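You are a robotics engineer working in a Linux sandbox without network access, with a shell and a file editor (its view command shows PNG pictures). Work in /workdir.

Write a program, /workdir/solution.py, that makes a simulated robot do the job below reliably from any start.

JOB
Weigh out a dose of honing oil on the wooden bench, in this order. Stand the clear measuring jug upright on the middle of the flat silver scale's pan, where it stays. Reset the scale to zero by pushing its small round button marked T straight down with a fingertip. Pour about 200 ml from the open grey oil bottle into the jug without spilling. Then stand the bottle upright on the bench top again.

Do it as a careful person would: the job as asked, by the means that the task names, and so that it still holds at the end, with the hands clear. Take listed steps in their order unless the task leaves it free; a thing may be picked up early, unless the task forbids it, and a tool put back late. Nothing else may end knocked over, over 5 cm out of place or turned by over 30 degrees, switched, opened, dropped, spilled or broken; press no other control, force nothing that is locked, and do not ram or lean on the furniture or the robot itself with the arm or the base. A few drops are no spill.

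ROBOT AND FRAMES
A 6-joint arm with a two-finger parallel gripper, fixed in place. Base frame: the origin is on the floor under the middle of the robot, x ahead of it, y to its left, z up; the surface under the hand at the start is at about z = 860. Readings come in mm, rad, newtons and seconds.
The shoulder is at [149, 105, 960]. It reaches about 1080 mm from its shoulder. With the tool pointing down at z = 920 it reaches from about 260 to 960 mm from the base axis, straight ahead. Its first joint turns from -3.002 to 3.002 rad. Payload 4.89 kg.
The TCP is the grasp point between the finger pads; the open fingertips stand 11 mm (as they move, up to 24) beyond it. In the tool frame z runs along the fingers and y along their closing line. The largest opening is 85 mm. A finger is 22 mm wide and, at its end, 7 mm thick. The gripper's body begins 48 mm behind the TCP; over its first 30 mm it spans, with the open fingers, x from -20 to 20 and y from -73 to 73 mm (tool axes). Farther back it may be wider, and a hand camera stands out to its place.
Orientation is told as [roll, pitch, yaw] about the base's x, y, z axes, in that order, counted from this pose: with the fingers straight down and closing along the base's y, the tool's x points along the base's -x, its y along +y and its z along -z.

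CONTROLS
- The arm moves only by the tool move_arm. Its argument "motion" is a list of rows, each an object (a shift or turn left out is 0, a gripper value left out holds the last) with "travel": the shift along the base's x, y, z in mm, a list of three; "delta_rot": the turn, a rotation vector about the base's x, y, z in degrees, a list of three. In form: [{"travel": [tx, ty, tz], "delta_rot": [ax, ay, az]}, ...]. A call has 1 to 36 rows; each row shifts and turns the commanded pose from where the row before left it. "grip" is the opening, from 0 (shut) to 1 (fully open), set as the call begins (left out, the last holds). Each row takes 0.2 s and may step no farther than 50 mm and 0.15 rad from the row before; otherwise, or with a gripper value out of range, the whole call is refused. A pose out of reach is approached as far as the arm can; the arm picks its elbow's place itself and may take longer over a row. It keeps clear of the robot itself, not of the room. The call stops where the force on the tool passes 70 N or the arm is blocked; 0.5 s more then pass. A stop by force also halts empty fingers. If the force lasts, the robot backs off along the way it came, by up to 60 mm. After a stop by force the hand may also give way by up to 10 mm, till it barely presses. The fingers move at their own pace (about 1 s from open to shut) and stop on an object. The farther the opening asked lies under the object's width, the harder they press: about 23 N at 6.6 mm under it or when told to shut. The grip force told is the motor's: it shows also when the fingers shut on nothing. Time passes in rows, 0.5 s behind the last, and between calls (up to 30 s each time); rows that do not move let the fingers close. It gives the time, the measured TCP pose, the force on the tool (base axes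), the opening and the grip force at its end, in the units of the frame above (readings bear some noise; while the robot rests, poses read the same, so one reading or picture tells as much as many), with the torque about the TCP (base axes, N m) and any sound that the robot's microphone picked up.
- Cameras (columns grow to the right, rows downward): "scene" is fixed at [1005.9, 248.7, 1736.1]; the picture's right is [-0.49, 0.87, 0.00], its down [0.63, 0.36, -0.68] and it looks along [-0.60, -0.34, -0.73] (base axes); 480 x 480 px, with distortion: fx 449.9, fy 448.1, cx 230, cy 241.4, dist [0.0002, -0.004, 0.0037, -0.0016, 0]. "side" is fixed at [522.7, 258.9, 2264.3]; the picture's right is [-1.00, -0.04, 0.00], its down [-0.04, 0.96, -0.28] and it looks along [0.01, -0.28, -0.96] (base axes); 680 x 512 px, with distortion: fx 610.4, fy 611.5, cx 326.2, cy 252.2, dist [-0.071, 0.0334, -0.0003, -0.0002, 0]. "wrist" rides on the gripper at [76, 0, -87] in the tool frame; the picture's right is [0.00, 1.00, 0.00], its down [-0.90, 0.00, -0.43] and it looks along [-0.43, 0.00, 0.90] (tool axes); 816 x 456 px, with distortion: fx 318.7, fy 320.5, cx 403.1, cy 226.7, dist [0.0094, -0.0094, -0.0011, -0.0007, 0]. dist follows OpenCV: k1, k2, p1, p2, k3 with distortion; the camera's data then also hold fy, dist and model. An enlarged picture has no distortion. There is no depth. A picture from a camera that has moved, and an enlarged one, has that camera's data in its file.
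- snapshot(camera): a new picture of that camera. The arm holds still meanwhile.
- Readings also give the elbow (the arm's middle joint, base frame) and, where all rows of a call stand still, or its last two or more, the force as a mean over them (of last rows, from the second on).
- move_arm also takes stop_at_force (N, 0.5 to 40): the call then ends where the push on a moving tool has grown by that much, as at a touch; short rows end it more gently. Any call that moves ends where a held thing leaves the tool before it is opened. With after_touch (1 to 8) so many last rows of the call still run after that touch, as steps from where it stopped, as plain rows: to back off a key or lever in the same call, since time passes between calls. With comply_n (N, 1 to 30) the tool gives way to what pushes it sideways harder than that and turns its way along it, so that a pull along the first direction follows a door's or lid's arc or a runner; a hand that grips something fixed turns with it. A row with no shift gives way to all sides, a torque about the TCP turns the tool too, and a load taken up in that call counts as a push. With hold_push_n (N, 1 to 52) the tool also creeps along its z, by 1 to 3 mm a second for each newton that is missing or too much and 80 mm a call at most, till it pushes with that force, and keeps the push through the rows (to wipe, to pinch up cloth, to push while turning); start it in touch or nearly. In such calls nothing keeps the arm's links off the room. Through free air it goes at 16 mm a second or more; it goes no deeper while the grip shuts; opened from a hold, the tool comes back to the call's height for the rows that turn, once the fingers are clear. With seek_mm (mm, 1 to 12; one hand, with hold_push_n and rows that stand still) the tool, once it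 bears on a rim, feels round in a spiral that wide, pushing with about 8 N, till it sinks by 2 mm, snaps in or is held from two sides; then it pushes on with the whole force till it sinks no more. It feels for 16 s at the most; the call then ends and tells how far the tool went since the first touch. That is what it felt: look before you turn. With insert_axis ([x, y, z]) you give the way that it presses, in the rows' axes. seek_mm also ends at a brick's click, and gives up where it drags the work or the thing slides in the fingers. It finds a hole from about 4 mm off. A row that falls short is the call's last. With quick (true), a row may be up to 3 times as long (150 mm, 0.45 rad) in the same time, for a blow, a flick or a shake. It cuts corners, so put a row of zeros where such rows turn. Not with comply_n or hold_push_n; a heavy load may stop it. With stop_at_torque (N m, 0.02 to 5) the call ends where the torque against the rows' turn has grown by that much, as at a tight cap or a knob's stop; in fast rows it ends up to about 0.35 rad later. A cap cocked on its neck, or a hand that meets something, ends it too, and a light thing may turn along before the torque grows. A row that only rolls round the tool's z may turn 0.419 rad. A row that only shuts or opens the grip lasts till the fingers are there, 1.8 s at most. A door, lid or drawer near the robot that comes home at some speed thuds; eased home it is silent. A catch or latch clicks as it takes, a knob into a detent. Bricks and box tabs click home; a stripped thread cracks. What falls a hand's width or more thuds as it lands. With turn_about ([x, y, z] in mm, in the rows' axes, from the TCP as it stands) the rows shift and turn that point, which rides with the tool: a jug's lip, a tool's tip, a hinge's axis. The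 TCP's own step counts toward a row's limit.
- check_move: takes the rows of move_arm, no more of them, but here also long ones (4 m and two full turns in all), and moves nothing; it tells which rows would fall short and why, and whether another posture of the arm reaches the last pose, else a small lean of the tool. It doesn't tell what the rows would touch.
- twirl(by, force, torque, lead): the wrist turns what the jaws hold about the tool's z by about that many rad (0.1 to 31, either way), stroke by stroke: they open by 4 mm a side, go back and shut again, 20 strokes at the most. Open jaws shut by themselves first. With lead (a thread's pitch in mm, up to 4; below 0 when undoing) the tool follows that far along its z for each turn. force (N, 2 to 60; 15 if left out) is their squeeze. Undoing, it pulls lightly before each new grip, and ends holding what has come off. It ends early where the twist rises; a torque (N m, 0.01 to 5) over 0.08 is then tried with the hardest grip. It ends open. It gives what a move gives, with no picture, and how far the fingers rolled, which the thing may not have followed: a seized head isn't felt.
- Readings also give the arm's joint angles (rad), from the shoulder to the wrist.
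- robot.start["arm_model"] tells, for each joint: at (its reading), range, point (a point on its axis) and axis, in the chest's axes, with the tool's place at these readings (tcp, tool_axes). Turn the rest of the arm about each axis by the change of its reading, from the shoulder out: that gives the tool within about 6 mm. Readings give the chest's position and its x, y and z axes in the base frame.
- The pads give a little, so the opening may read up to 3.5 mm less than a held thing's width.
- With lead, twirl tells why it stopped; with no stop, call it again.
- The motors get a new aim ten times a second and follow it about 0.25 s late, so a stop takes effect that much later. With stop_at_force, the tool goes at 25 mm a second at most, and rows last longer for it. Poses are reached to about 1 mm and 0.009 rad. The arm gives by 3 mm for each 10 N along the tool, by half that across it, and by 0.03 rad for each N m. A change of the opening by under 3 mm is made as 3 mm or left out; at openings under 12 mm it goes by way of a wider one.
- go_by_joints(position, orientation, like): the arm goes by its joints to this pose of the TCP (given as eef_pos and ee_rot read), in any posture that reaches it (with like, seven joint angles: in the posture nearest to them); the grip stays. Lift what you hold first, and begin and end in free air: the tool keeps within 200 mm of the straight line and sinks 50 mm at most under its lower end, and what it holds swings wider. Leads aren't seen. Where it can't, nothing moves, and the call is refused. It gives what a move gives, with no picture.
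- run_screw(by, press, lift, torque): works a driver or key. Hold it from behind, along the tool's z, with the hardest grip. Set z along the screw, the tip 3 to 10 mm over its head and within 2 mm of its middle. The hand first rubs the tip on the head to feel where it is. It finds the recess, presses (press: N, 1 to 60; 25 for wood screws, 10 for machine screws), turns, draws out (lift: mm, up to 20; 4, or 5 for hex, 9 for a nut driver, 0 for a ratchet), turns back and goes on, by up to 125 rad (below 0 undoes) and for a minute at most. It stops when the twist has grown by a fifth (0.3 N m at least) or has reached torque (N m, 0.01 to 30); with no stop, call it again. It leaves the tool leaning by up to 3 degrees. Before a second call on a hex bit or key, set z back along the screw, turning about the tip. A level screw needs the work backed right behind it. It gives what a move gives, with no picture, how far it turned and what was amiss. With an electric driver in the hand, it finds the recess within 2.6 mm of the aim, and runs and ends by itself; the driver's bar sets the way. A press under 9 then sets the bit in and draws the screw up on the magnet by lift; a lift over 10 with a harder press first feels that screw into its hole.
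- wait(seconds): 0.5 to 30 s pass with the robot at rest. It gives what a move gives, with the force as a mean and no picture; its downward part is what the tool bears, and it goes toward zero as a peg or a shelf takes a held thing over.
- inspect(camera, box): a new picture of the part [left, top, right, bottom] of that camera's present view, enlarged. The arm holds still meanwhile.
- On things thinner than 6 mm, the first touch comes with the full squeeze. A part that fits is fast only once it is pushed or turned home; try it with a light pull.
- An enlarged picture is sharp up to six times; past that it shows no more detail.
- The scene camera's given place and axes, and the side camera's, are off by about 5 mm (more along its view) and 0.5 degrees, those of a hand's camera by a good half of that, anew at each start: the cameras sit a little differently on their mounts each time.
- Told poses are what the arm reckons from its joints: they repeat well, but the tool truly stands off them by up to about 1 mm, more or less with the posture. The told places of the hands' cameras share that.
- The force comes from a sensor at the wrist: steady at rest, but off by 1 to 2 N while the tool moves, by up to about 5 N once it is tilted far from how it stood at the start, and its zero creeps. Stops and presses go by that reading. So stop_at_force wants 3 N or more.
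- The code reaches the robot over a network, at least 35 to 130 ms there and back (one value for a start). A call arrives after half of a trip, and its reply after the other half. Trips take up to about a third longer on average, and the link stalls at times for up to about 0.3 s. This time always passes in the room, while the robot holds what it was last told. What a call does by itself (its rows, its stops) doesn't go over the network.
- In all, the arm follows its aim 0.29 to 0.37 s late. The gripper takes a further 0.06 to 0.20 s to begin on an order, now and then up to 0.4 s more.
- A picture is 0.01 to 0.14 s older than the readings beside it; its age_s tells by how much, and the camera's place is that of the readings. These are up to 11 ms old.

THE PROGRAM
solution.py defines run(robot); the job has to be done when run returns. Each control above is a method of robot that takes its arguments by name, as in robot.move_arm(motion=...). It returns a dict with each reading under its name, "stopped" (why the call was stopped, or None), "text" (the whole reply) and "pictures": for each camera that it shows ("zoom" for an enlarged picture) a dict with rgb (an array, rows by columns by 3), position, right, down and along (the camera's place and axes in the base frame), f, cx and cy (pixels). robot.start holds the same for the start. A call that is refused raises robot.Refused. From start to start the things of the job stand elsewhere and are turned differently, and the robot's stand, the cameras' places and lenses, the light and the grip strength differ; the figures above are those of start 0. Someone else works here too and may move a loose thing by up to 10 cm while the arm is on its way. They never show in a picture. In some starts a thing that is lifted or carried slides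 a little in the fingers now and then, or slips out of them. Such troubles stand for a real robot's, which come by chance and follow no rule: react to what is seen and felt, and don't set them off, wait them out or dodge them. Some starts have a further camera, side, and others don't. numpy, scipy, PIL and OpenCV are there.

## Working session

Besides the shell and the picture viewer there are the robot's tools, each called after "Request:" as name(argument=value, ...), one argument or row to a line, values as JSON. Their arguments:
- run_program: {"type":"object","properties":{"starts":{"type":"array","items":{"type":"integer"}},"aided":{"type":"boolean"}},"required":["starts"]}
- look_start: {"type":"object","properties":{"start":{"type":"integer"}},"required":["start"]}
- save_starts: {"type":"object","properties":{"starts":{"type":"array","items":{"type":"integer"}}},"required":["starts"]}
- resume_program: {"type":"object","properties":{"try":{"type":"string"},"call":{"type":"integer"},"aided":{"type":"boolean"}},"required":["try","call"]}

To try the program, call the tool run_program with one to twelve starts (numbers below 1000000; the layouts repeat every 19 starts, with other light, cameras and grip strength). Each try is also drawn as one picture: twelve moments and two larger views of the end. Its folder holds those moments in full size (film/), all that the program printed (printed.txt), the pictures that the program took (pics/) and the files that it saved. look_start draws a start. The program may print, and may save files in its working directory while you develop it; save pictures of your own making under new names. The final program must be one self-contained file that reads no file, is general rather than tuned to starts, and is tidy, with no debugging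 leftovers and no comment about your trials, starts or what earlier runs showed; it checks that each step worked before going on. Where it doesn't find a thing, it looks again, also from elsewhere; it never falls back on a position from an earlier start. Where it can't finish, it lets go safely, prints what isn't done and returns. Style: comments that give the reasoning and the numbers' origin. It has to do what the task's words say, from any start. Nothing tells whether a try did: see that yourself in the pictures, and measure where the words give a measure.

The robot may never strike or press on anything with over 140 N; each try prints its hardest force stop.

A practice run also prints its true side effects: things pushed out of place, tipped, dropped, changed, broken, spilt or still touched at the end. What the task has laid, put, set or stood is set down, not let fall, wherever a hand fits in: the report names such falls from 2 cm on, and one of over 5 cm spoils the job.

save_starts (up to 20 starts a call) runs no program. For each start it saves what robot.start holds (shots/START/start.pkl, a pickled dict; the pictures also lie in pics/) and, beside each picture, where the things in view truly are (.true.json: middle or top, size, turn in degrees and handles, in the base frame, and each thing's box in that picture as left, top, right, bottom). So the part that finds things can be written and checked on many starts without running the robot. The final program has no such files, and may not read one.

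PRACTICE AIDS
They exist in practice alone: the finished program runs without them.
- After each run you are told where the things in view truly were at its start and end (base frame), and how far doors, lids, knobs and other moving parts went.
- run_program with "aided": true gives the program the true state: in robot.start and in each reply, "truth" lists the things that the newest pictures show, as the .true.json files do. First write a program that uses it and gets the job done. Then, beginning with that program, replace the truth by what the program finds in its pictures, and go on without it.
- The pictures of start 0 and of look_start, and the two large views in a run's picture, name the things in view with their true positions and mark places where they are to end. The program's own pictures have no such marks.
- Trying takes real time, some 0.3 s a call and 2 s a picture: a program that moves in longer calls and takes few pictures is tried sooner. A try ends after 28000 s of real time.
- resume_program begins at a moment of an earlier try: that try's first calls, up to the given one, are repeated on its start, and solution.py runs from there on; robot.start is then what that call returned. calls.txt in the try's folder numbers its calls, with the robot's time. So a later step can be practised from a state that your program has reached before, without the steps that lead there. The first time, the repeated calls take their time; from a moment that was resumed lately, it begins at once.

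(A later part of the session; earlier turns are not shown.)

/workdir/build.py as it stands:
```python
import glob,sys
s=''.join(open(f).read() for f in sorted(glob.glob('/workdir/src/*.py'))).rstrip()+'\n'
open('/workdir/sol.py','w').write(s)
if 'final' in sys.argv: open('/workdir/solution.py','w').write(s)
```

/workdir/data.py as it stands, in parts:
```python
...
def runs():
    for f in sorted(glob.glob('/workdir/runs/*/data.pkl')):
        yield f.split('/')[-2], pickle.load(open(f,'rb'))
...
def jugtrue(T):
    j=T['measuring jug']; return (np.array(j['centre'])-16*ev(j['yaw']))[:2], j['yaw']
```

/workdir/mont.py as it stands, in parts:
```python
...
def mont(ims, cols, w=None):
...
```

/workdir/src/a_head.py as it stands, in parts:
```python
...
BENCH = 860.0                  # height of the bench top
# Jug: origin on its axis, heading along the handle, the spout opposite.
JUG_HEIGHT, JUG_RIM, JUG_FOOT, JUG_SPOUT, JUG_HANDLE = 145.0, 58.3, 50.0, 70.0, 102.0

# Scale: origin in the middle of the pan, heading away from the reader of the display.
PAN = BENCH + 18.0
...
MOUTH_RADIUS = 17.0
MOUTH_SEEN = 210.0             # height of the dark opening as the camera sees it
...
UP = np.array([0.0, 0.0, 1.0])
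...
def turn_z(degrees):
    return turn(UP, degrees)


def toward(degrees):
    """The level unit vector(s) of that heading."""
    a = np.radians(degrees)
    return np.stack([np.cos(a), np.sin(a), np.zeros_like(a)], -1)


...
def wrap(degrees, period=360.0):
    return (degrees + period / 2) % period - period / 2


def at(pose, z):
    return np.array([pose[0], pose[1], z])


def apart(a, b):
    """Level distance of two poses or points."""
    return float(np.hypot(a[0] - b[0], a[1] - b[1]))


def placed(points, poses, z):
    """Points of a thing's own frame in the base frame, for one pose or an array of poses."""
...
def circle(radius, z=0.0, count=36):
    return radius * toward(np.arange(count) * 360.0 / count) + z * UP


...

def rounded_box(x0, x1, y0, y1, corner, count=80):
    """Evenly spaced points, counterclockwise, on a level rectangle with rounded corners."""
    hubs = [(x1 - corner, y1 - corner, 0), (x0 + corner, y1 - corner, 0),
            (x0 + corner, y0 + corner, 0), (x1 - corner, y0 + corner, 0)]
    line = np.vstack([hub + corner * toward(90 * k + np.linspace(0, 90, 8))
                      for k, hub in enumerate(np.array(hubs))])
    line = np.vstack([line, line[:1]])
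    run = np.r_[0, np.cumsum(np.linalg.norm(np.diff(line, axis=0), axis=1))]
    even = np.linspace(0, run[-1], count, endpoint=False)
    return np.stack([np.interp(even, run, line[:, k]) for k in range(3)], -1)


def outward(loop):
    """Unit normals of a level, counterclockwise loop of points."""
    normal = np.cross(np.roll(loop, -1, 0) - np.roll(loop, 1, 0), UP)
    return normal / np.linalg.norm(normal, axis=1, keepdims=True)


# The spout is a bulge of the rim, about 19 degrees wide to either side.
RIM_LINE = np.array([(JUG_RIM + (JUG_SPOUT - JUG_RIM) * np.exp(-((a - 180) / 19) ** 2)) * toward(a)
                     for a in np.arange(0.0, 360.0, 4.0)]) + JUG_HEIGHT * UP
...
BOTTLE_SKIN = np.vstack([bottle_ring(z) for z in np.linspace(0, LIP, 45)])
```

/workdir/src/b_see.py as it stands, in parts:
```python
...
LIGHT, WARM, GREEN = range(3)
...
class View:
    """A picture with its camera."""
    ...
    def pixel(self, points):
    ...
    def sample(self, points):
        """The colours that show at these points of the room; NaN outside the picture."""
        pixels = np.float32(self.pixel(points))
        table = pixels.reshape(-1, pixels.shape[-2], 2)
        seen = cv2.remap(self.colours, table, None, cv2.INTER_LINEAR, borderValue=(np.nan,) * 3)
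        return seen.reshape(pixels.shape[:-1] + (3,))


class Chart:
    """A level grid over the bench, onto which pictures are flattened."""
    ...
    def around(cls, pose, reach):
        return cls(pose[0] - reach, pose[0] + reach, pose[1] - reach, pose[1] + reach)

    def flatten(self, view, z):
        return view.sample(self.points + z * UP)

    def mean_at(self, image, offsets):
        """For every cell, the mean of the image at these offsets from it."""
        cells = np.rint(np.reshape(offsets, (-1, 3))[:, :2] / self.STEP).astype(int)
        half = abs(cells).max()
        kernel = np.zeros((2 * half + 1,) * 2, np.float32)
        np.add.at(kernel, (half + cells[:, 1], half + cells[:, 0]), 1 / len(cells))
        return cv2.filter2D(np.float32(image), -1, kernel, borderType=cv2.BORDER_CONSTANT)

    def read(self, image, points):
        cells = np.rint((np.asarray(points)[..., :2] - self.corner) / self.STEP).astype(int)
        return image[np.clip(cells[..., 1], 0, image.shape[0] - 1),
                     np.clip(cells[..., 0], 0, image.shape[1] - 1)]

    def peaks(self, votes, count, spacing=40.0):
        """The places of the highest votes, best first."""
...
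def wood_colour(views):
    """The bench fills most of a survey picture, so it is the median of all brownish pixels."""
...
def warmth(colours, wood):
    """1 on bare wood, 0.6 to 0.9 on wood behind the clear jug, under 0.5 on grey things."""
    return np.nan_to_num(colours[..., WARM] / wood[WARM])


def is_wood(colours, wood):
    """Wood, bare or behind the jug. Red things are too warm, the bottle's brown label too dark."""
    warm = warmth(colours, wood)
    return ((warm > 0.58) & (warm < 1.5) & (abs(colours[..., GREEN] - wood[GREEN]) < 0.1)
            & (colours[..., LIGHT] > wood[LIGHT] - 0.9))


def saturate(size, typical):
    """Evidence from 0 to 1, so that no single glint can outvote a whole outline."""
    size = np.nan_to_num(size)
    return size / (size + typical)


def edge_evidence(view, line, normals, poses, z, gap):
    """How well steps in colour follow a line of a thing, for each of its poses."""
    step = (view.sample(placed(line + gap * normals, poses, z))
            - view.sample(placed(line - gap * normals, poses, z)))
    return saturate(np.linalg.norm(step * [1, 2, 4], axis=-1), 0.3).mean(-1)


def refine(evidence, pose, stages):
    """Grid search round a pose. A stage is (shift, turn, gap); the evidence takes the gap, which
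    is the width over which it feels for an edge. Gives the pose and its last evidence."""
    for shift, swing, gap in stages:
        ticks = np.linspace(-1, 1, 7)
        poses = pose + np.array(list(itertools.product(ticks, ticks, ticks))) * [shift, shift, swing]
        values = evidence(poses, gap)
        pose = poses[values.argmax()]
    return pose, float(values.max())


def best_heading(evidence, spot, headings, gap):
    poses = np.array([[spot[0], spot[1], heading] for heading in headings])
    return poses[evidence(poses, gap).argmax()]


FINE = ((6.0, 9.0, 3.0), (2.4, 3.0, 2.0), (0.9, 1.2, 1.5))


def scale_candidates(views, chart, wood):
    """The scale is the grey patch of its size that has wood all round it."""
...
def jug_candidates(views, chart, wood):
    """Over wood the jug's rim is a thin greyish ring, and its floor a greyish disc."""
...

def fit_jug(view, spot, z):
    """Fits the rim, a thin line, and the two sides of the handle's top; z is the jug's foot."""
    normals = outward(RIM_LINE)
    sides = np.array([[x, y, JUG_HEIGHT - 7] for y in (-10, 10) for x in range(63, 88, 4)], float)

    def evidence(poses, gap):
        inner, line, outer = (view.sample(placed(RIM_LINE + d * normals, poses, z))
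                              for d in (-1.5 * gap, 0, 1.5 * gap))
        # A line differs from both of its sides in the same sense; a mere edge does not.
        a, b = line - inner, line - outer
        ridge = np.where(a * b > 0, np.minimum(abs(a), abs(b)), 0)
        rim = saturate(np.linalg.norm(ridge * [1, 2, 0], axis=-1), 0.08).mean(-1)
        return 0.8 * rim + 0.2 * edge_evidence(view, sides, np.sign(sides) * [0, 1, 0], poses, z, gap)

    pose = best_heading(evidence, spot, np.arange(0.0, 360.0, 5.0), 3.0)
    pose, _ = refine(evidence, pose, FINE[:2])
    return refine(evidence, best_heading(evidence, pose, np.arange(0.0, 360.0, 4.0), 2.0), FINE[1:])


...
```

View /workdir/v/a.png

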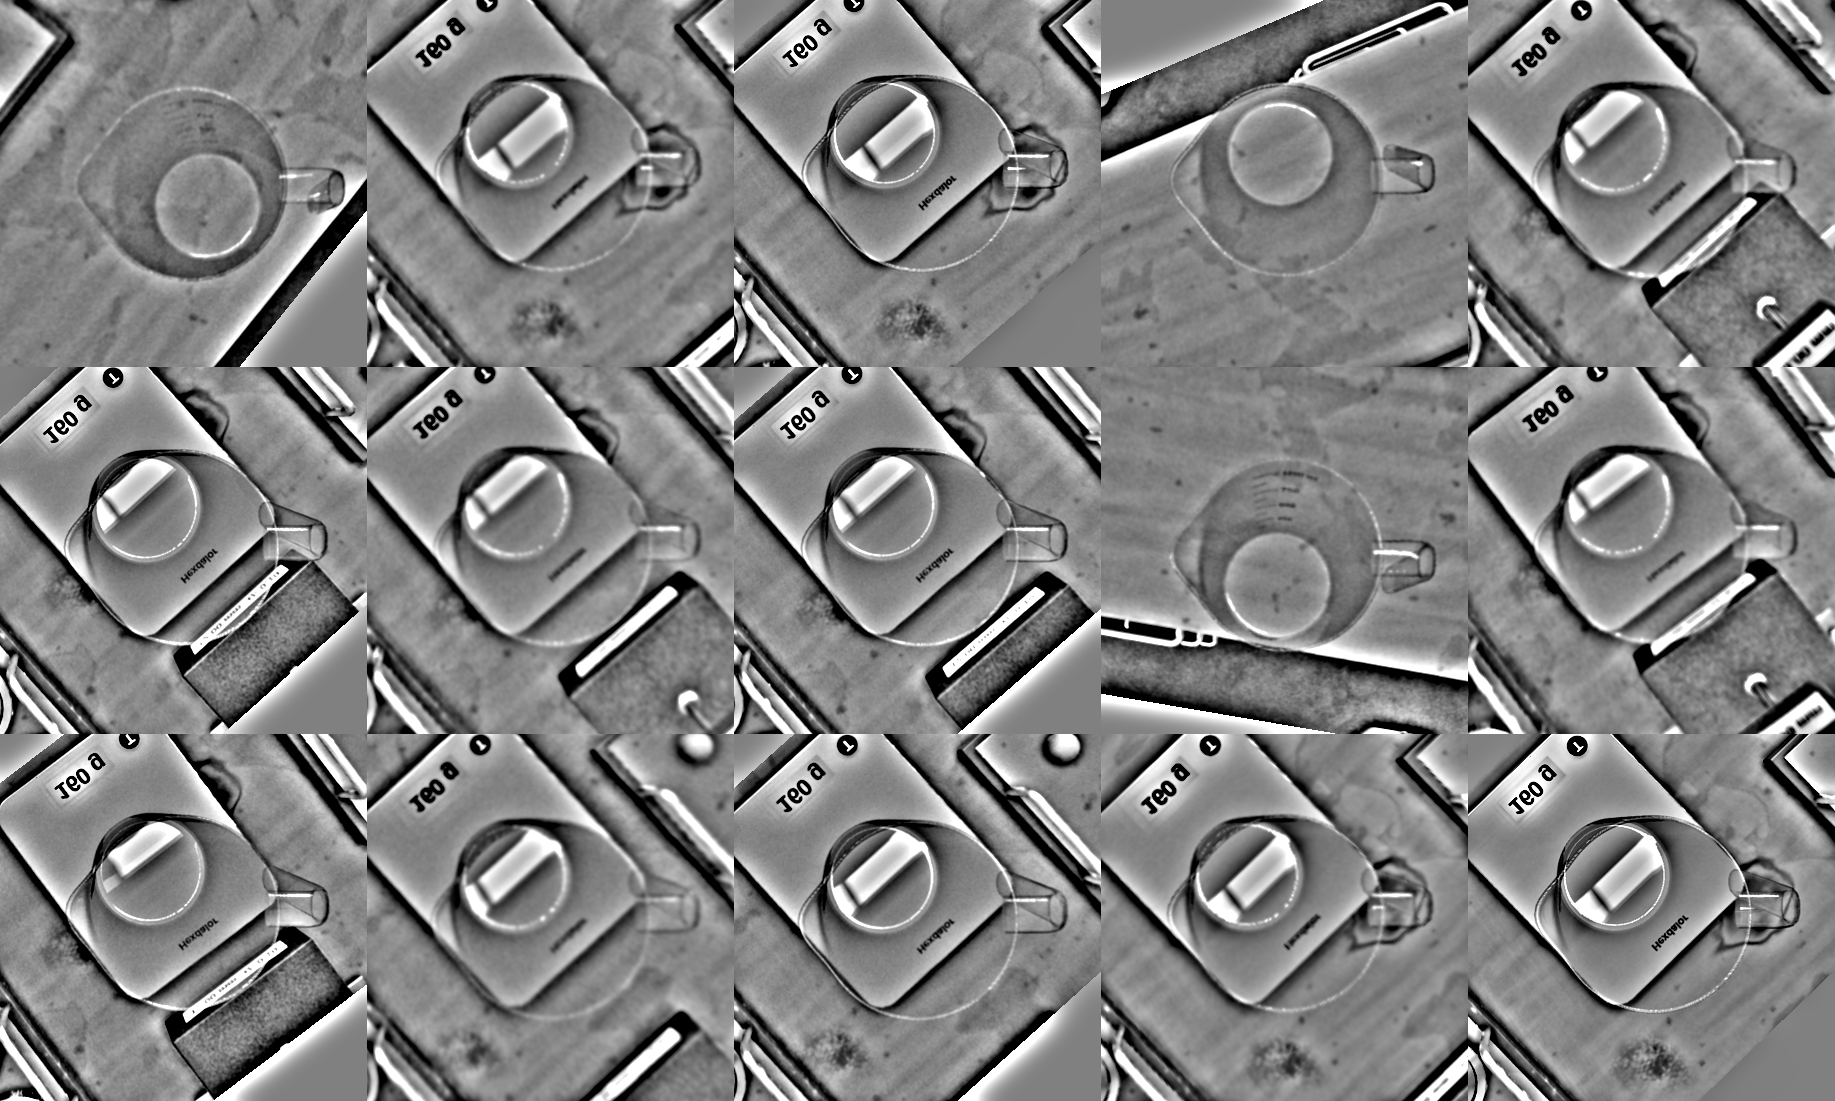

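```bash
cd /workdir && python - <<'E'
s=open('src/b_see.py').read()
i=s.index('def fit_jug'); s=s[:i]+'''def line_evidence(view, line, poses, z, gap):
    """Like edge_evidence, for a thin line: it differs from both of its sides in the same sense."""
    inner, middle, outer = (view.sample(placed(line + d * outward(line), poses, z))
                            for d in (-1.5 * gap, 0, 1.5 * gap))
    a, b = middle - inner, middle - outer
    ridge = np.where(a * b > 0, np.minimum(abs(a), abs(b)), 0)
    return saturate(np.linalg.norm(ridge * [1, 2, 0], axis=-1), 0.08).mean(-1)


def fit_jug(view, spot, z):
    """From above: the rim, the edge of the floor and both sides of the handle. z is the foot."""
    floor = circle(JUG_FLOOR, 4.0)
    sides = np.array([[x, y, JUG_HEIGHT - 7] for y in (-10, 10) for x in range(63, 88, 4)], float)

    def evidence(poses, gap):
        return (0.6 * line_evidence(view, RIM_LINE, poses, z, gap)
                + 0.25 * edge_evidence(view, floor, outward(floor), poses, z, 1.5 * gap)
                + 0.15 * edge_evidence(view, sides, np.sign(sides) * [0, 1, 0], poses, z, gap))

    pose, _ = refine(evidence, np.array([spot[0], spot[1], 0.0]), ((9.0, 0.0, 3.0), (3.0, 0.0, 2.0)))
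    return refine(evidence, best_heading(evidence, pose, np.arange(0.0, 360.0, 3.0), 2.0),
                  ((3.0, 4.5, 2.0), (1.2, 3.0, 1.5)))


def bottle_candidates(views, chart, wood, free):
    """A place where no view sees wood through an upright column, with a grey top and with bare
    bench round it; all the more so if the dark disc of the mouth shows."""
    core = [circle(r, count=12) for r in (8, 16, 24)]
    solid, grey, mouth = 1.0, [], 0.0
    for view in views:
        layers = [chart.flatten(view, BENCH + z) for z in (20, 60, 100, 140, 170)]
        solid = solid * chart.mean_at(~np.any([is_wood(c, wood) for c in layers], axis=0), core)
        top = layers[-1]
        grey.append(chart.mean_at((abs(warmth(top, wood)) < 0.5) & (abs(top[..., GREEN]) < 0.08)
                                  & (top[..., LIGHT] > wood[LIGHT] - 0.8), core))
        light = chart.flatten(view, BENCH + MOUTH_SEEN)[..., LIGHT] - wood[LIGHT]
        light = np.clip(np.nan_to_num(light, nan=-2), -1.2, -0.5)
        sides = [chart.mean_at(light, [r * toward(a + np.arange(0, 45, 9)) for r in (20, 23)])
                 for a in range(0, 360, 45)]
        inside = chart.mean_at(light, [circle(r) for r in (3, 7, 10, 13)])
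        mouth = mouth + np.maximum(np.sort(sides, axis=0)[1:5].mean(0) - inside, 0) ** 2
    clear = chart.mean_at(free, [circle(r) for r in (70, 80)])
    return chart.peaks(solid ** 2 * np.max(grey, axis=0) * clear * (0.1 + mouth), 3)


def bottle_outline(view, pose):
    """The line on the bottle's body, in its own frame, that this view sees as its outline."""
    body = BOTTLE_SKIN[BOTTLE_SKIN[:, 2] < 190]      # the body is convex up to the neck
    hull = cv2.convexHull(np.float32(view.pixel(placed(body, pose, BENCH))), returnPoints=False)
    line = evenly(body[hull.ravel()], 72)
    eye = (view.eye - at(pose, BENCH)) @ turn_z(pose[2])
    normals = np.cross(np.roll(line, -1, 0) - np.roll(line, 1, 0), line - eye)
    return line, normals / np.linalg.norm(normals, axis=1, keepdims=True)


def fit_bottle(view, spot):
    """Fits the mouth and the outline of the body."""
    mouth = circle(MOUTH_RADIUS, MOUTH_SEEN)

    def mouth_evidence(poses, gap):
        return edge_evidence(view, mouth, outward(mouth), poses, BENCH, gap)

    def evidence_near(pose):
        line, normals = bottle_outline(view, pose)
        return lambda poses, gap: (mouth_evidence(poses, gap)
                                   + edge_evidence(view, line, normals, poses, BENCH, gap)) / 2

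    pose, _ = refine(mouth_evidence, np.array([spot[0], spot[1], 0.0]), ((9.0, 0.0, 4.0), (3.0, 0.0, 2.0)))
    poses = [pose + heading * UP for heading in np.arange(0.0, 180.0, 5.0)]
    pose = max(poses, key=lambda p: evidence_near(p)(p, 4.0))
    for stage in ((4.5, 6.0, 3.0), (1.8, 2.4, 2.0), (0.9, 1.2, 1.5)):
        pose, value = refine(evidence_near(pose), pose, [stage])
    return pose, value


'''
s=s.replace('''FINE = ((6.0, 9.0, 3.0), (2.4, 3.0, 2.0), (0.9, 1.2, 1.5))


''','')
s=s.replace('''        poses = pose + np.array(list(itertools.product(ticks, ticks, ticks))) * [shift, shift, swing]
''','''        steps = np.unique(np.array(list(itertools.product(ticks, repeat=3))) * [shift, shift, swing], axis=0)
        poses = pose + steps
''')
open('src/b_see.py','w').write(s)
s=open('src/a_head.py').read()
s=s.replace('''JUG_HEIGHT, JUG_RIM, JUG_FOOT, JUG_SPOUT, JUG_HANDLE = 145.0, 58.3, 50.0, 70.0, 102.0
''','''JUG_HEIGHT = 145.0
JUG_RIM, JUG_FOOT, JUG_FLOOR, JUG_SPOUT, JUG_HANDLE = 58.3, 50.0, 47.0, 70.0, 102.0   # radii
''')
i=s.index('def rounded_box'); j=s.index('def outward')
s=s[:i]+'''def evenly(loop, count):
    """Evenly spaced points on a closed line."""
    loop = np.vstack([loop, loop[:1]])
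    length = np.r_[0, np.cumsum(np.linalg.norm(np.diff(loop, axis=0), axis=1))]
    marks = np.linspace(0, length[-1], count, endpoint=False)
    return np.stack([np.interp(marks, length, loop[:, k]) for k in range(3)], -1)


def rounded_box(x0, x1, y0, y1, corner, count=80):
    """Points, counterclockwise, on a level rectangle with rounded corners."""
    hubs = np.array([(x1 - corner, y1 - corner, 0), (x0 + corner, y1 - corner, 0),
                     (x0 + corner, y0 + corner, 0), (x1 - corner, y0 + corner, 0)])
    return evenly(np.vstack([hub + corner * toward(90 * k + np.linspace(0, 90, 8))
                             for k, hub in enumerate(hubs)]), count)


'''+s[j:]
open('src/a_head.py','w').write(s)
E
cat > t4.py <<'E'
from sol import *; from data import runs,jugtrue; import time
for n,d in runs():
    t=time.time(); V=[View(p) for tag,p,T in d if tag=='survey']; T=d[2][2]; w=wood_colour(V); ch=Chart(280,1000,-800,560)
    by={tag:(View(p),T) for tag,p,T in d}
    S=np.array(T['parts scale pan']['top']); o=n
    v,T2=by['jug']; J,y=jugtrue(T2); c=jug_candidates([v],Chart.around(J,220),w); f=[fit_jug(by['jugz'][0],k,BENCH) for k in c]
    o+=' %s %.0f %s'%((f[0][0][:2]-J).round(1),wrap(f[0][0][2]-y),[round(k[1],2) for k in f])
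    if 'onscale' in by:
        v,T2=by['onscalez']; J,y=jugtrue(T2); k=fit_jug(v,S,PAN); o+=' on %s %.0f %.2f'%((k[0][:2]-J).round(1),wrap(k[0][2]-y),k[1])
    free=np.any([is_wood(ch.flatten(v,BENCH),w) for v in V],axis=0)
    b=T['honing oil bottle']; c=bottle_candidates(V,ch,w,free); o+=' | B %s'%[round(apart(k,b['centre'])) for k in c]
    v,T2=by['bottle']; b=T2['honing oil bottle']; ch2=Chart.around(b['centre'],220); c=bottle_candidates([v],ch2,w,is_wood(ch2.flatten(v,BENCH),w)); f=[fit_bottle(v,k) for k in c]
    o+=' %s %.0f %s'%((f[0][0][:2]-b['centre'][:2]).round(1),wrap(f[0][0][2]-b['yaw'],180),[round(k[1],2) for k in f])
    for v in V[1:]:
        k=fit_bottle(v,b['centre']); o+=' sv %.0f %.0f %.2f'%(apart(k[0],b['centre']),wrap(k[0][2]-b['yaw'],180),k[1])
    print(o,'%.1fs'%(time.time()-t))
E
python build.py && python t4.py
```

```text
008_start0 [1. 0.] 0 [0.53, 0.19, 0.18] | B [4, 594, 487] [ 0.6 -1.3] -1 [0.7, 0.39, 0.43] sv 3 -0 0.61 sv 1 1 0.57 1.0s
008_start1 [-3.4 -1.4] 2 [0.51, 0.14, 0.17] | B [559, 28, 443] [-2.1 -1.7] -1 [0.68, 0.22, 0.49] sv 5 -1 0.58 sv 4 -1 0.57 0.9s
008_start2 [ 1.4 -3. ] -1 [0.53, 0.23, 0.17] | B [3, 604, 243] [ 3.6 -2. ] 0 [0.71, 0.46, 0.35] sv 4 -1 0.67 sv 4 0 0.70 0.9s
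008_start3 [-4.   3.8] 0 [0.38, 0.17, 0.16] | B [8, 580, 653] [-0.8  1.3] 0 [0.69, 0.39, 0.46] sv 3 1 0.60 sv 5 0 0.52 0.9s
008_start4 [-3.6  2.8] 1 [0.39, 0.19, 0.15] | B [472, 684, 510] [ 125.7 -125. ] 73 [0.33, 0.71, 0.28] sv 6 -16 0.30 sv 7 -2 0.30 0.9s
008_start5 [-1.   0.6] 0 [0.57, 0.17, 0.19] | B [3, 679, 804] [-2.7 -0.4] 1 [0.73, 0.4, 0.39] sv 3 1 0.51 sv 2 -1 0.63 0.9s
011_start10 [-3. -2.] 0 [0.54, 0.21, 0.15] on [-4.1 -4.7] -0 0.42 | B [8, 591, 598] [-3.1 -3.9] -0 [0.7, 0.36, 0.4] sv 6 -1 0.66 sv 5 -1 0.72 1.0s
011_start11 [ 0.  -4.6] -0 [0.56, 0.14, 0.15] on [ 44.1 389.5] 86 0.16 | B [6, 504, 551] [ 2.2 -4.6] -0 [0.71, 0.26, 0.27] sv 7 -0 0.58 sv 6 1 0.57 1.0s
011_start13 [-2.6 -0.6] -0 [0.41, 0.13, 0.14] on [-2.7  0.7] -0 0.41 | B [6, 602, 641] [-2.4  0.4] 0 [0.68, 0.38, 0.42] sv 4 0 0.63 sv 4 -3 0.55 1.0s
011_start14 [-2.6  0.6] 1 [0.56, 0.2, 0.18] on [-0.5 -3.1] -0 0.36 | B [6, 446, 34] [-2.3 -1. ] -0 [0.65, 0.26, 0.25] sv 5 -1 0.40 sv 3 -0 0.54 1.0s
011_start7 [-2.4  0.2] 7 [0.4, 0.17, 0.19] on [-4.2 -0.8] 0 0.37 | B [4, 41, 440] [-2. -1.] 0 [0.7, 0.25, 0.27] sv 6 0 0.46 sv 6 1 0.57 1.0s
011_start8 [0.4 0.4] -1 [0.47, 0.2, 0.16] on [2.1 0.5] 51 0.36 | B [4, 157, 472] [-1.   1.7] -1 [0.71, 0.37, 0.36] sv 5 -1 0.61 sv 1 -3 0.61 1.0s
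011_start9 [-0.4 -2. ] 0 [0.59, 0.19, 0.14] on [-1.7 -2.7] 0 0.41 | B [2, 695, 494] [-1.4 -1.6] 0 [0.72, 0.3, 0.29] sv 3 -1 0.65 sv 1 -0 0.66 1.0s
```

```bash
cd /workdir && cat > t6.py <<'E'
from sol import *; from data import runs,jugtrue; from mont import mont
ims=[]
def draw(im,v,P,col):
    for u in v.pixel(P).reshape(-1,2): cv2.circle(im,(int(u[0]*4),int(u[1]*4)),4,col,-1,cv2.LINE_AA,2)
for n,d in runs():
    by={tag:(View(p),T) for tag,p,T in d}
    for nn,tag,z in(('011_start7','jugz',BENCH),('011_start8','onscalez',PAN)):
      if n==nn:
        v,T=by[tag]; J,y=jugtrue(T); k,_=fit_jug(v,J,z); im=v.picture['rgb'][...,::-1].copy()
        draw(im,v,placed(RIM_LINE,k,z),(0,0,255)); draw(im,v,placed(circle(JUG_FLOOR,4),k,z),(0,0,255))
        draw(im,v,placed(np.array([[x, y, JUG_HEIGHT - 7] for y in (-10, 10) for x in range(63, 88, 4)], float),k,z),(0,0,255)); ims.append(im)
    if n in('008_start1','008_start4'):
        V=[View(p) for tag,p,T in d if tag=='survey']; w=wood_colour(V); ch=Chart(280,1000,-800,560)
        free=np.any([is_wood(ch.flatten(v,BENCH),w) for v in V],axis=0); c=bottle_candidates(V,ch,w,free)
        im=cv2.cvtColor(np.uint8(free)*200,cv2.COLOR_GRAY2BGR)
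        for k in c: cv2.circle(im,tuple(((k[:2]-ch.corner)/2).astype(int).tolist()),10,(0,0,255),2)
        ims+= [cv2.resize(np.ascontiguousarray(im.transpose(1,0,2)),(816,432)),V[1].picture['rgb'][...,::-1]]
cv2.imwrite('v/a.png',mont(ims,2))
E
python t6.py
```

```text
(no output)
```

View /workdir/v/a.png

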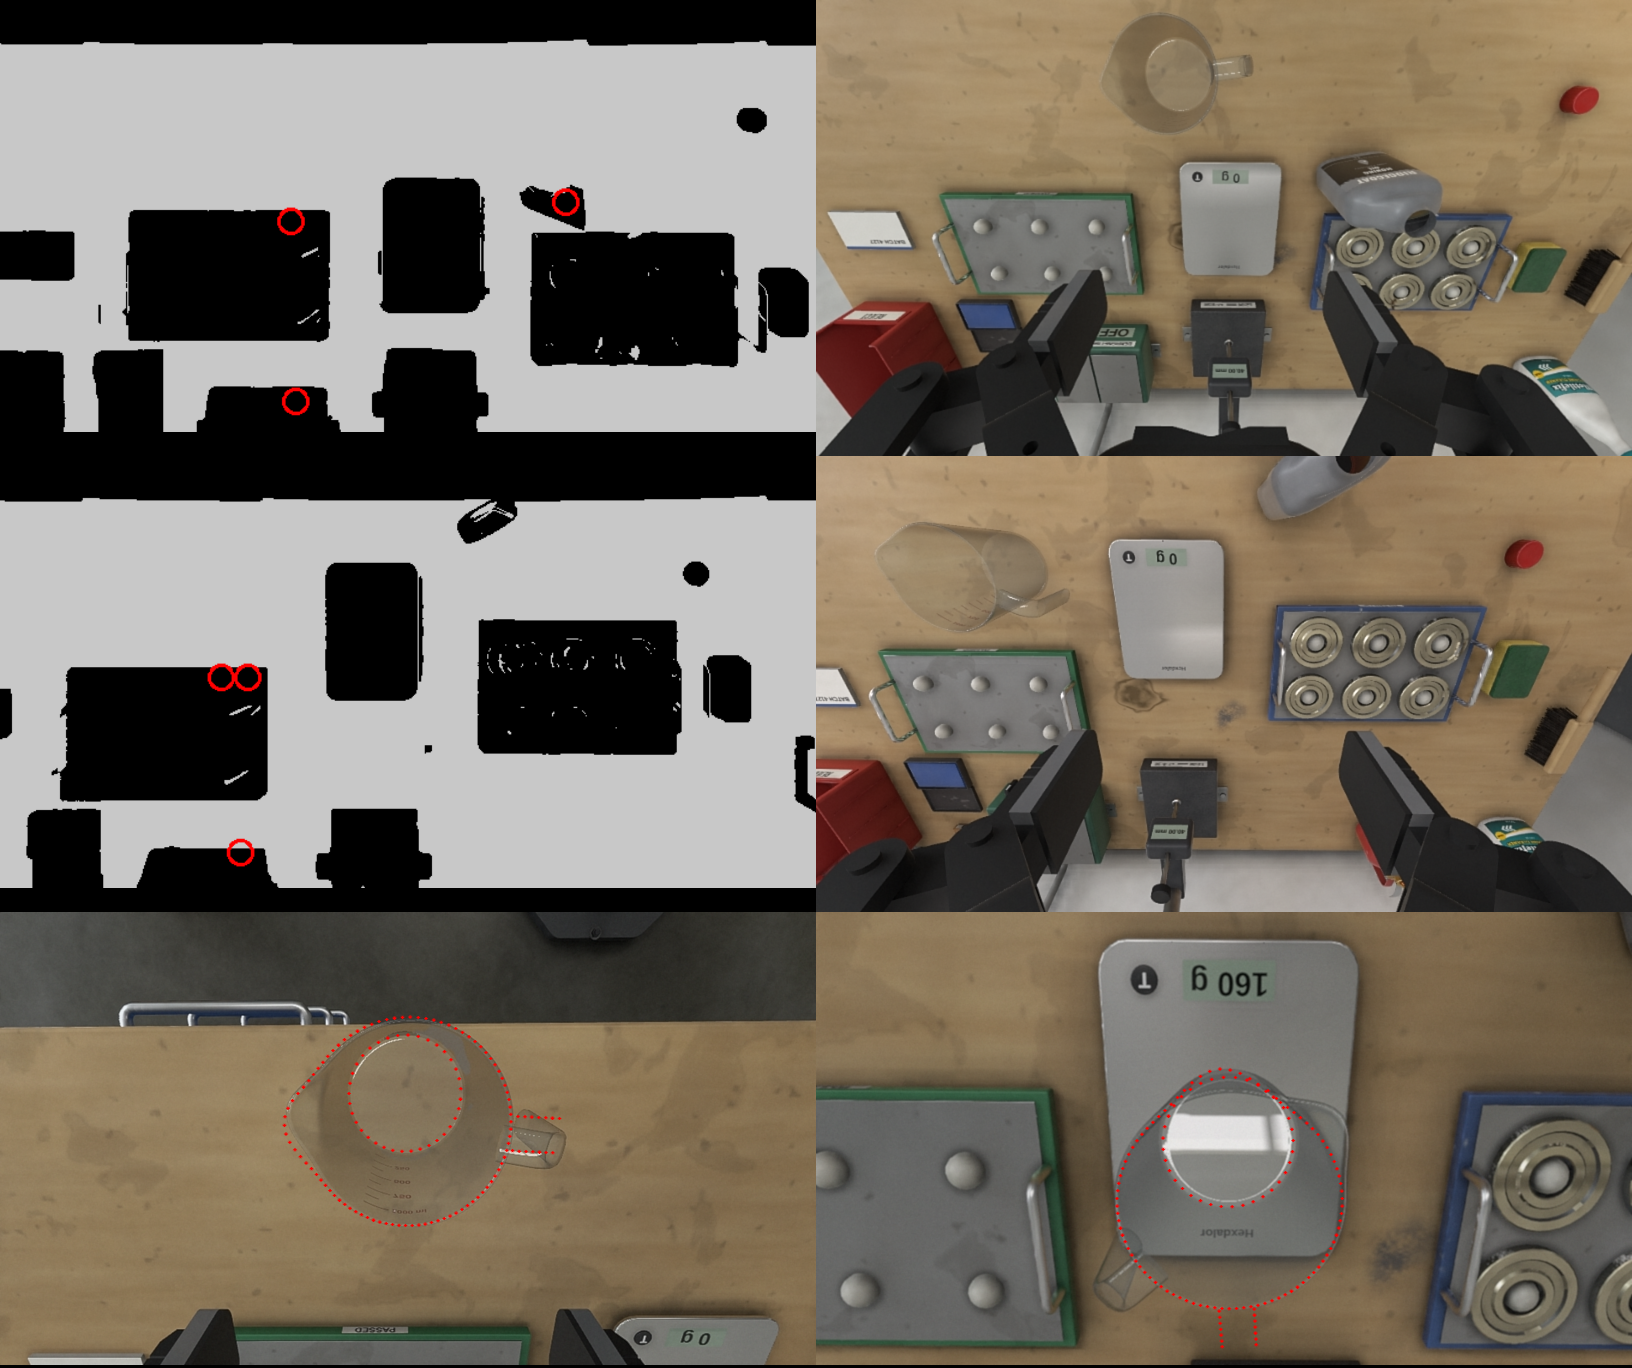

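```bash
cd /workdir && cat > t7.py <<'E'
from sol import *; from data import runs,jugtrue; from mont import mont
A=[];F=[];H=[]
for n,d in runs():
    by={tag:(View(p),T) for tag,p,T in d}
    v,T=by['jugz']; J,y=jugtrue(T); arc=np.array([58.3*toward(a)+[0,0,145] for a in np.arange(0,360,3.)])
    k,_=refine(lambda p,g:line_evidence(v,arc,p,BENCH,g),np.array([*J,y]),((9,0,3),(3,0,2),(1,0,1)))
    r,a=np.meshgrid(np.arange(40,80,.1),np.arange(0,360,.5),indexing='ij')
    A.append(np.nan_to_num(v.sample(placed(r[...,None]*toward(a)+[0,0,145],k,BENCH))[...,1]))
    F.append(np.nan_to_num(v.sample(placed((r[...,None]-10)*toward(a)+[0,0,4],k,BENCH))[...,1]))
    X,Y=np.meshgrid(np.arange(40,112,.1),np.arange(-20,20,.1)); H.append(np.nan_to_num(v.sample(placed(np.stack([X,Y,0*X+138],-1),k,BENCH))[...,1]))
A=np.median(A,0);F=np.median(F,0);H=np.median(H,0)
print([(a,round(40+.1*(140+A[140:,2*a].argmin()),1)) for a in (90,110,120,125,130,135,140,145,150,155,160,165,170,175,180,185,190,195,200,205,210,215,220,225,230,240,270)])
g=np.gradient(F.mean(1)); print(30+.1*g.argmax())
cv2.imwrite('v/a.png',mont([np.uint8(np.clip((x-.2)/.35*255,0,255)) for x in(A,F,H)],2))
E
python t7.py
```

```text
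[(90, np.float64(58.3)), (110, np.float64(58.1)), (120, np.float64(57.8)), (125, np.float64(57.8)), (130, np.float64(57.7)), (135, np.float64(57.6)), (140, np.float64(57.7)), (145, np.float64(58.0)), (150, np.float64(58.5)), (155, np.float64(59.3)), (160, np.float64(61.1)), (165, np.float64(63.4)), (170, np.float64(66.2)), (175, np.float64(68.4)), (180, np.float64(69.0)), (185, np.float64(67.9)), (190, np.float64(65.1)), (195, np.float64(62.2)), (200, np.float64(59.6)), (205, np.float64(58.0)), (210, np.float64(57.0)), (215, np.float64(57.1)), (220, np.float64(57.4)), (225, np.float64(57.7)), (230, np.float64(57.8)), (240, np.float64(58.2)), (270, np.float64(58.0))]
48.6
```

View /workdir/v/a.png

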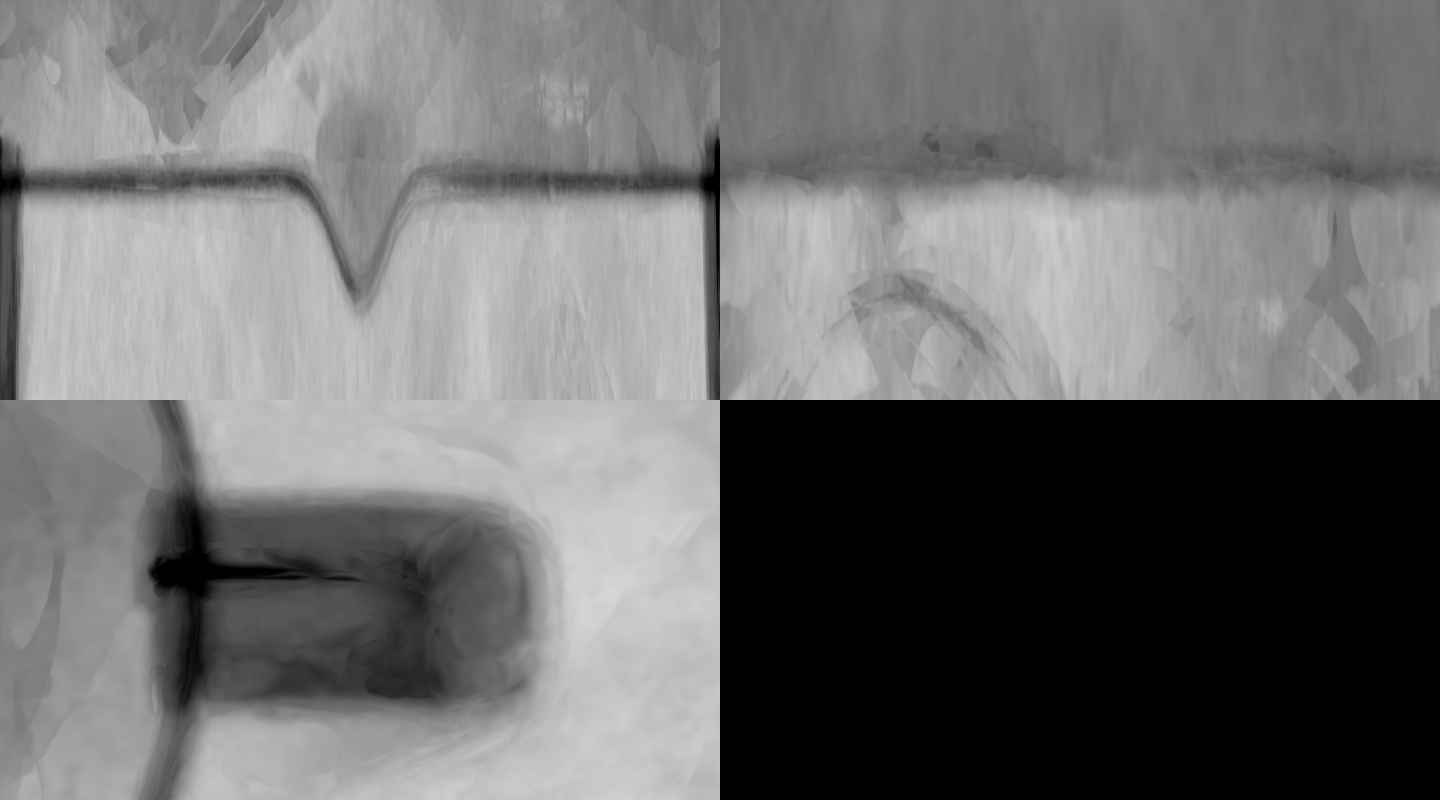

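```bash
cd /workdir && python - <<'E'
s=open('src/a_head.py').read()
s=s.replace('58.3, 50.0, 47.0, 70.0, 102.0','58.0, 50.0, 47.5, 69.5, 102.0').replace('about 19 degrees','about 15 degrees').replace('/ 19) ** 2','/ 15) ** 2')
open('src/a_head.py','w').write(s)
s=open('src/b_see.py').read()
s=s.replace('''    warm = warmth(colours, wood)
    return ((warm > 0.58) & (warm < 1.5) & (abs(colours[..., GREEN] - wood[GREEN]) < 0.1)
            & (colours[..., LIGHT] > wood[LIGHT] - 0.9))
''','''    warm = warmth(colours, wood)
    mask = ((warm > 0.58) & (warm < 1.5) & (abs(colours[..., GREEN] - wood[GREEN]) < 0.1)
            & (colours[..., LIGHT] > wood[LIGHT] - 0.55))
    return cv2.morphologyEx(np.uint8(mask), cv2.MORPH_OPEN, np.ones((3, 3), np.uint8)) > 0
''')
i=s.index('def fit_jug'); j=s.index('def bottle_candidates')
s=s[:i]+'''def fit_jug(view, spot, z, headings=np.arange(0.0, 360.0, 3.0)):
    """From above: the two circles give the place, spout and handle the heading. z is the foot."""
    floor = circle(JUG_FLOOR, 4.0)
    sides = np.array([[x, y, JUG_HEIGHT - 7] for y in (-10, 10) for x in range(62, 88, 4)], float)

    def round_parts(poses, gap, rim=circle(JUG_RIM, JUG_HEIGHT, 90)):
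        return (0.55 * line_evidence(view, rim, poses, z, gap)
                + 0.25 * edge_evidence(view, floor, outward(floor), poses, z, 1.5 * gap))

    def whole(poses, gap):
        handle = edge_evidence(view, sides, np.sign(sides) * [0, 1, 0], poses, z, 1.5 * gap)
        return round_parts(poses, gap, RIM_LINE) + 0.2 * handle

    pose, _ = refine(round_parts, np.array([spot[0], spot[1], 0.0]),
                     ((12.0, 0.0, 3.0), (4.5, 0.0, 2.0), (1.5, 0.0, 1.5)))
    return refine(whole, best_heading(whole, pose, headings, 2.0), ((1.5, 3.0, 1.5),))


'''+s[j:]
s=s.replace("solid ** 2 * np.max(grey, axis=0) * clear * (0.1 + mouth)","solid ** 2 * np.max(grey, axis=0) * clear ** 2 * (0.1 + mouth)")
open('src/b_see.py','w').write(s)
E
python build.py && python t4.py
```

```text
008_start0 [ 1.  -0.5] 0 [0.58, 0.22, 0.15] | B [4, 45, 37] [ 0.6 -1.3] -1 [0.7, 0.45, 0.44] sv 3 -0 0.61 sv 1 1 0.57 1.0s
008_start1 [-3.5 -1.5] 0 [0.6, 0.22, 0.17] | B [6, 42, 555] [-2.1 -1.7] -1 [0.68, 0.24, 0.39] sv 5 -1 0.58 sv 4 -1 0.57 0.9s
008_start2 [ 1.  -2.5] 1 [0.52, 0.26, 0.17] | B [7, 596, 243] [ 3.6 -2. ] 0 [0.71, 0.37, 0.28] sv 4 -1 0.67 sv 4 0 0.70 0.9s
008_start3 [-2.5  2. ] 0 [0.48, 0.22, 0.17] | B [5, 580, 36] [-0.8  1.3] 0 [0.69, 0.39, 0.46] sv 3 1 0.60 sv 5 0 0.52 0.9s
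008_start4 [-3.5  3.5] 2 [0.37, 0.24, 0.18] | B [21, 472, 676] [ 125.7 -125. ] 73 [0.33, 0.28, 0.37] sv 6 -16 0.30 sv 7 -2 0.30 0.9s
008_start5 [-1.   0.5] 2 [0.55, 0.21, 0.22] | B [3, 676, 804] [-2.7 -0.4] 1 [0.73, 0.4, 0.39] sv 3 1 0.51 sv 2 -1 0.63 0.9s
011_start10 [-3.  -2.5] 0 [0.58, 0.24, 0.16] on [-3.  -5.1] -1 0.41 | B [6, 583, 212] [-3.1 -3.9] -0 [0.7, 0.35, 0.4] sv 6 -1 0.66 sv 5 -1 0.72 0.9s
011_start11 [ 0.5 -4.5] 0 [0.56, 0.21, 0.18] on [ 48.5 389.9] 84 0.18 | B [8, 504, 47] [ 2.2 -4.6] -0 [0.71, 0.38, 0.25] sv 7 -0 0.58 sv 6 1 0.57 0.9s
011_start13 [-2. -1.] 0 [0.52, 0.15, 0.16] on [-1.8  1.1] -2 0.42 | B [6, 35, 602] [-2.4  0.4] 0 [0.68, 0.38, 0.37] sv 4 0 0.63 sv 4 -3 0.55 0.9s
011_start14 [-2.5  0.5] 0 [0.55, 0.2, 0.2] on [-0.5 -2.6] -1 0.38 | B [6, 443, 34] [-2.3 -1. ] -0 [0.65, 0.25, 0.24] sv 5 -1 0.40 sv 3 -0 0.54 0.9s
011_start7 [-2.  1.] 0 [0.5, 0.19, 0.21] on [-3.4 -1.8] -1 0.38 | B [8, 43, 35] [-2. -1.] 0 [0.7, 0.26, 0.41] sv 6 0 0.46 sv 6 1 0.57 0.9s
011_start8 [2. 0.] -3 [0.44, 0.2, 0.23] on [2.7 0.6] -3 0.42 | B [1, 157, 41] [-1.   1.7] -1 [0.71, 0.39, 0.37] sv 5 -1 0.61 sv 1 -3 0.61 0.9s
011_start9 [-1. -2.] 0 [0.61, 0.17, 0.23] on [-0.4 -1.5] -2 0.42 | B [4, 490, 686] [-1.4 -1.6] 0 [0.72, 0.3, 0.3] sv 3 -1 0.65 sv 1 -0 0.66 0.9s
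```

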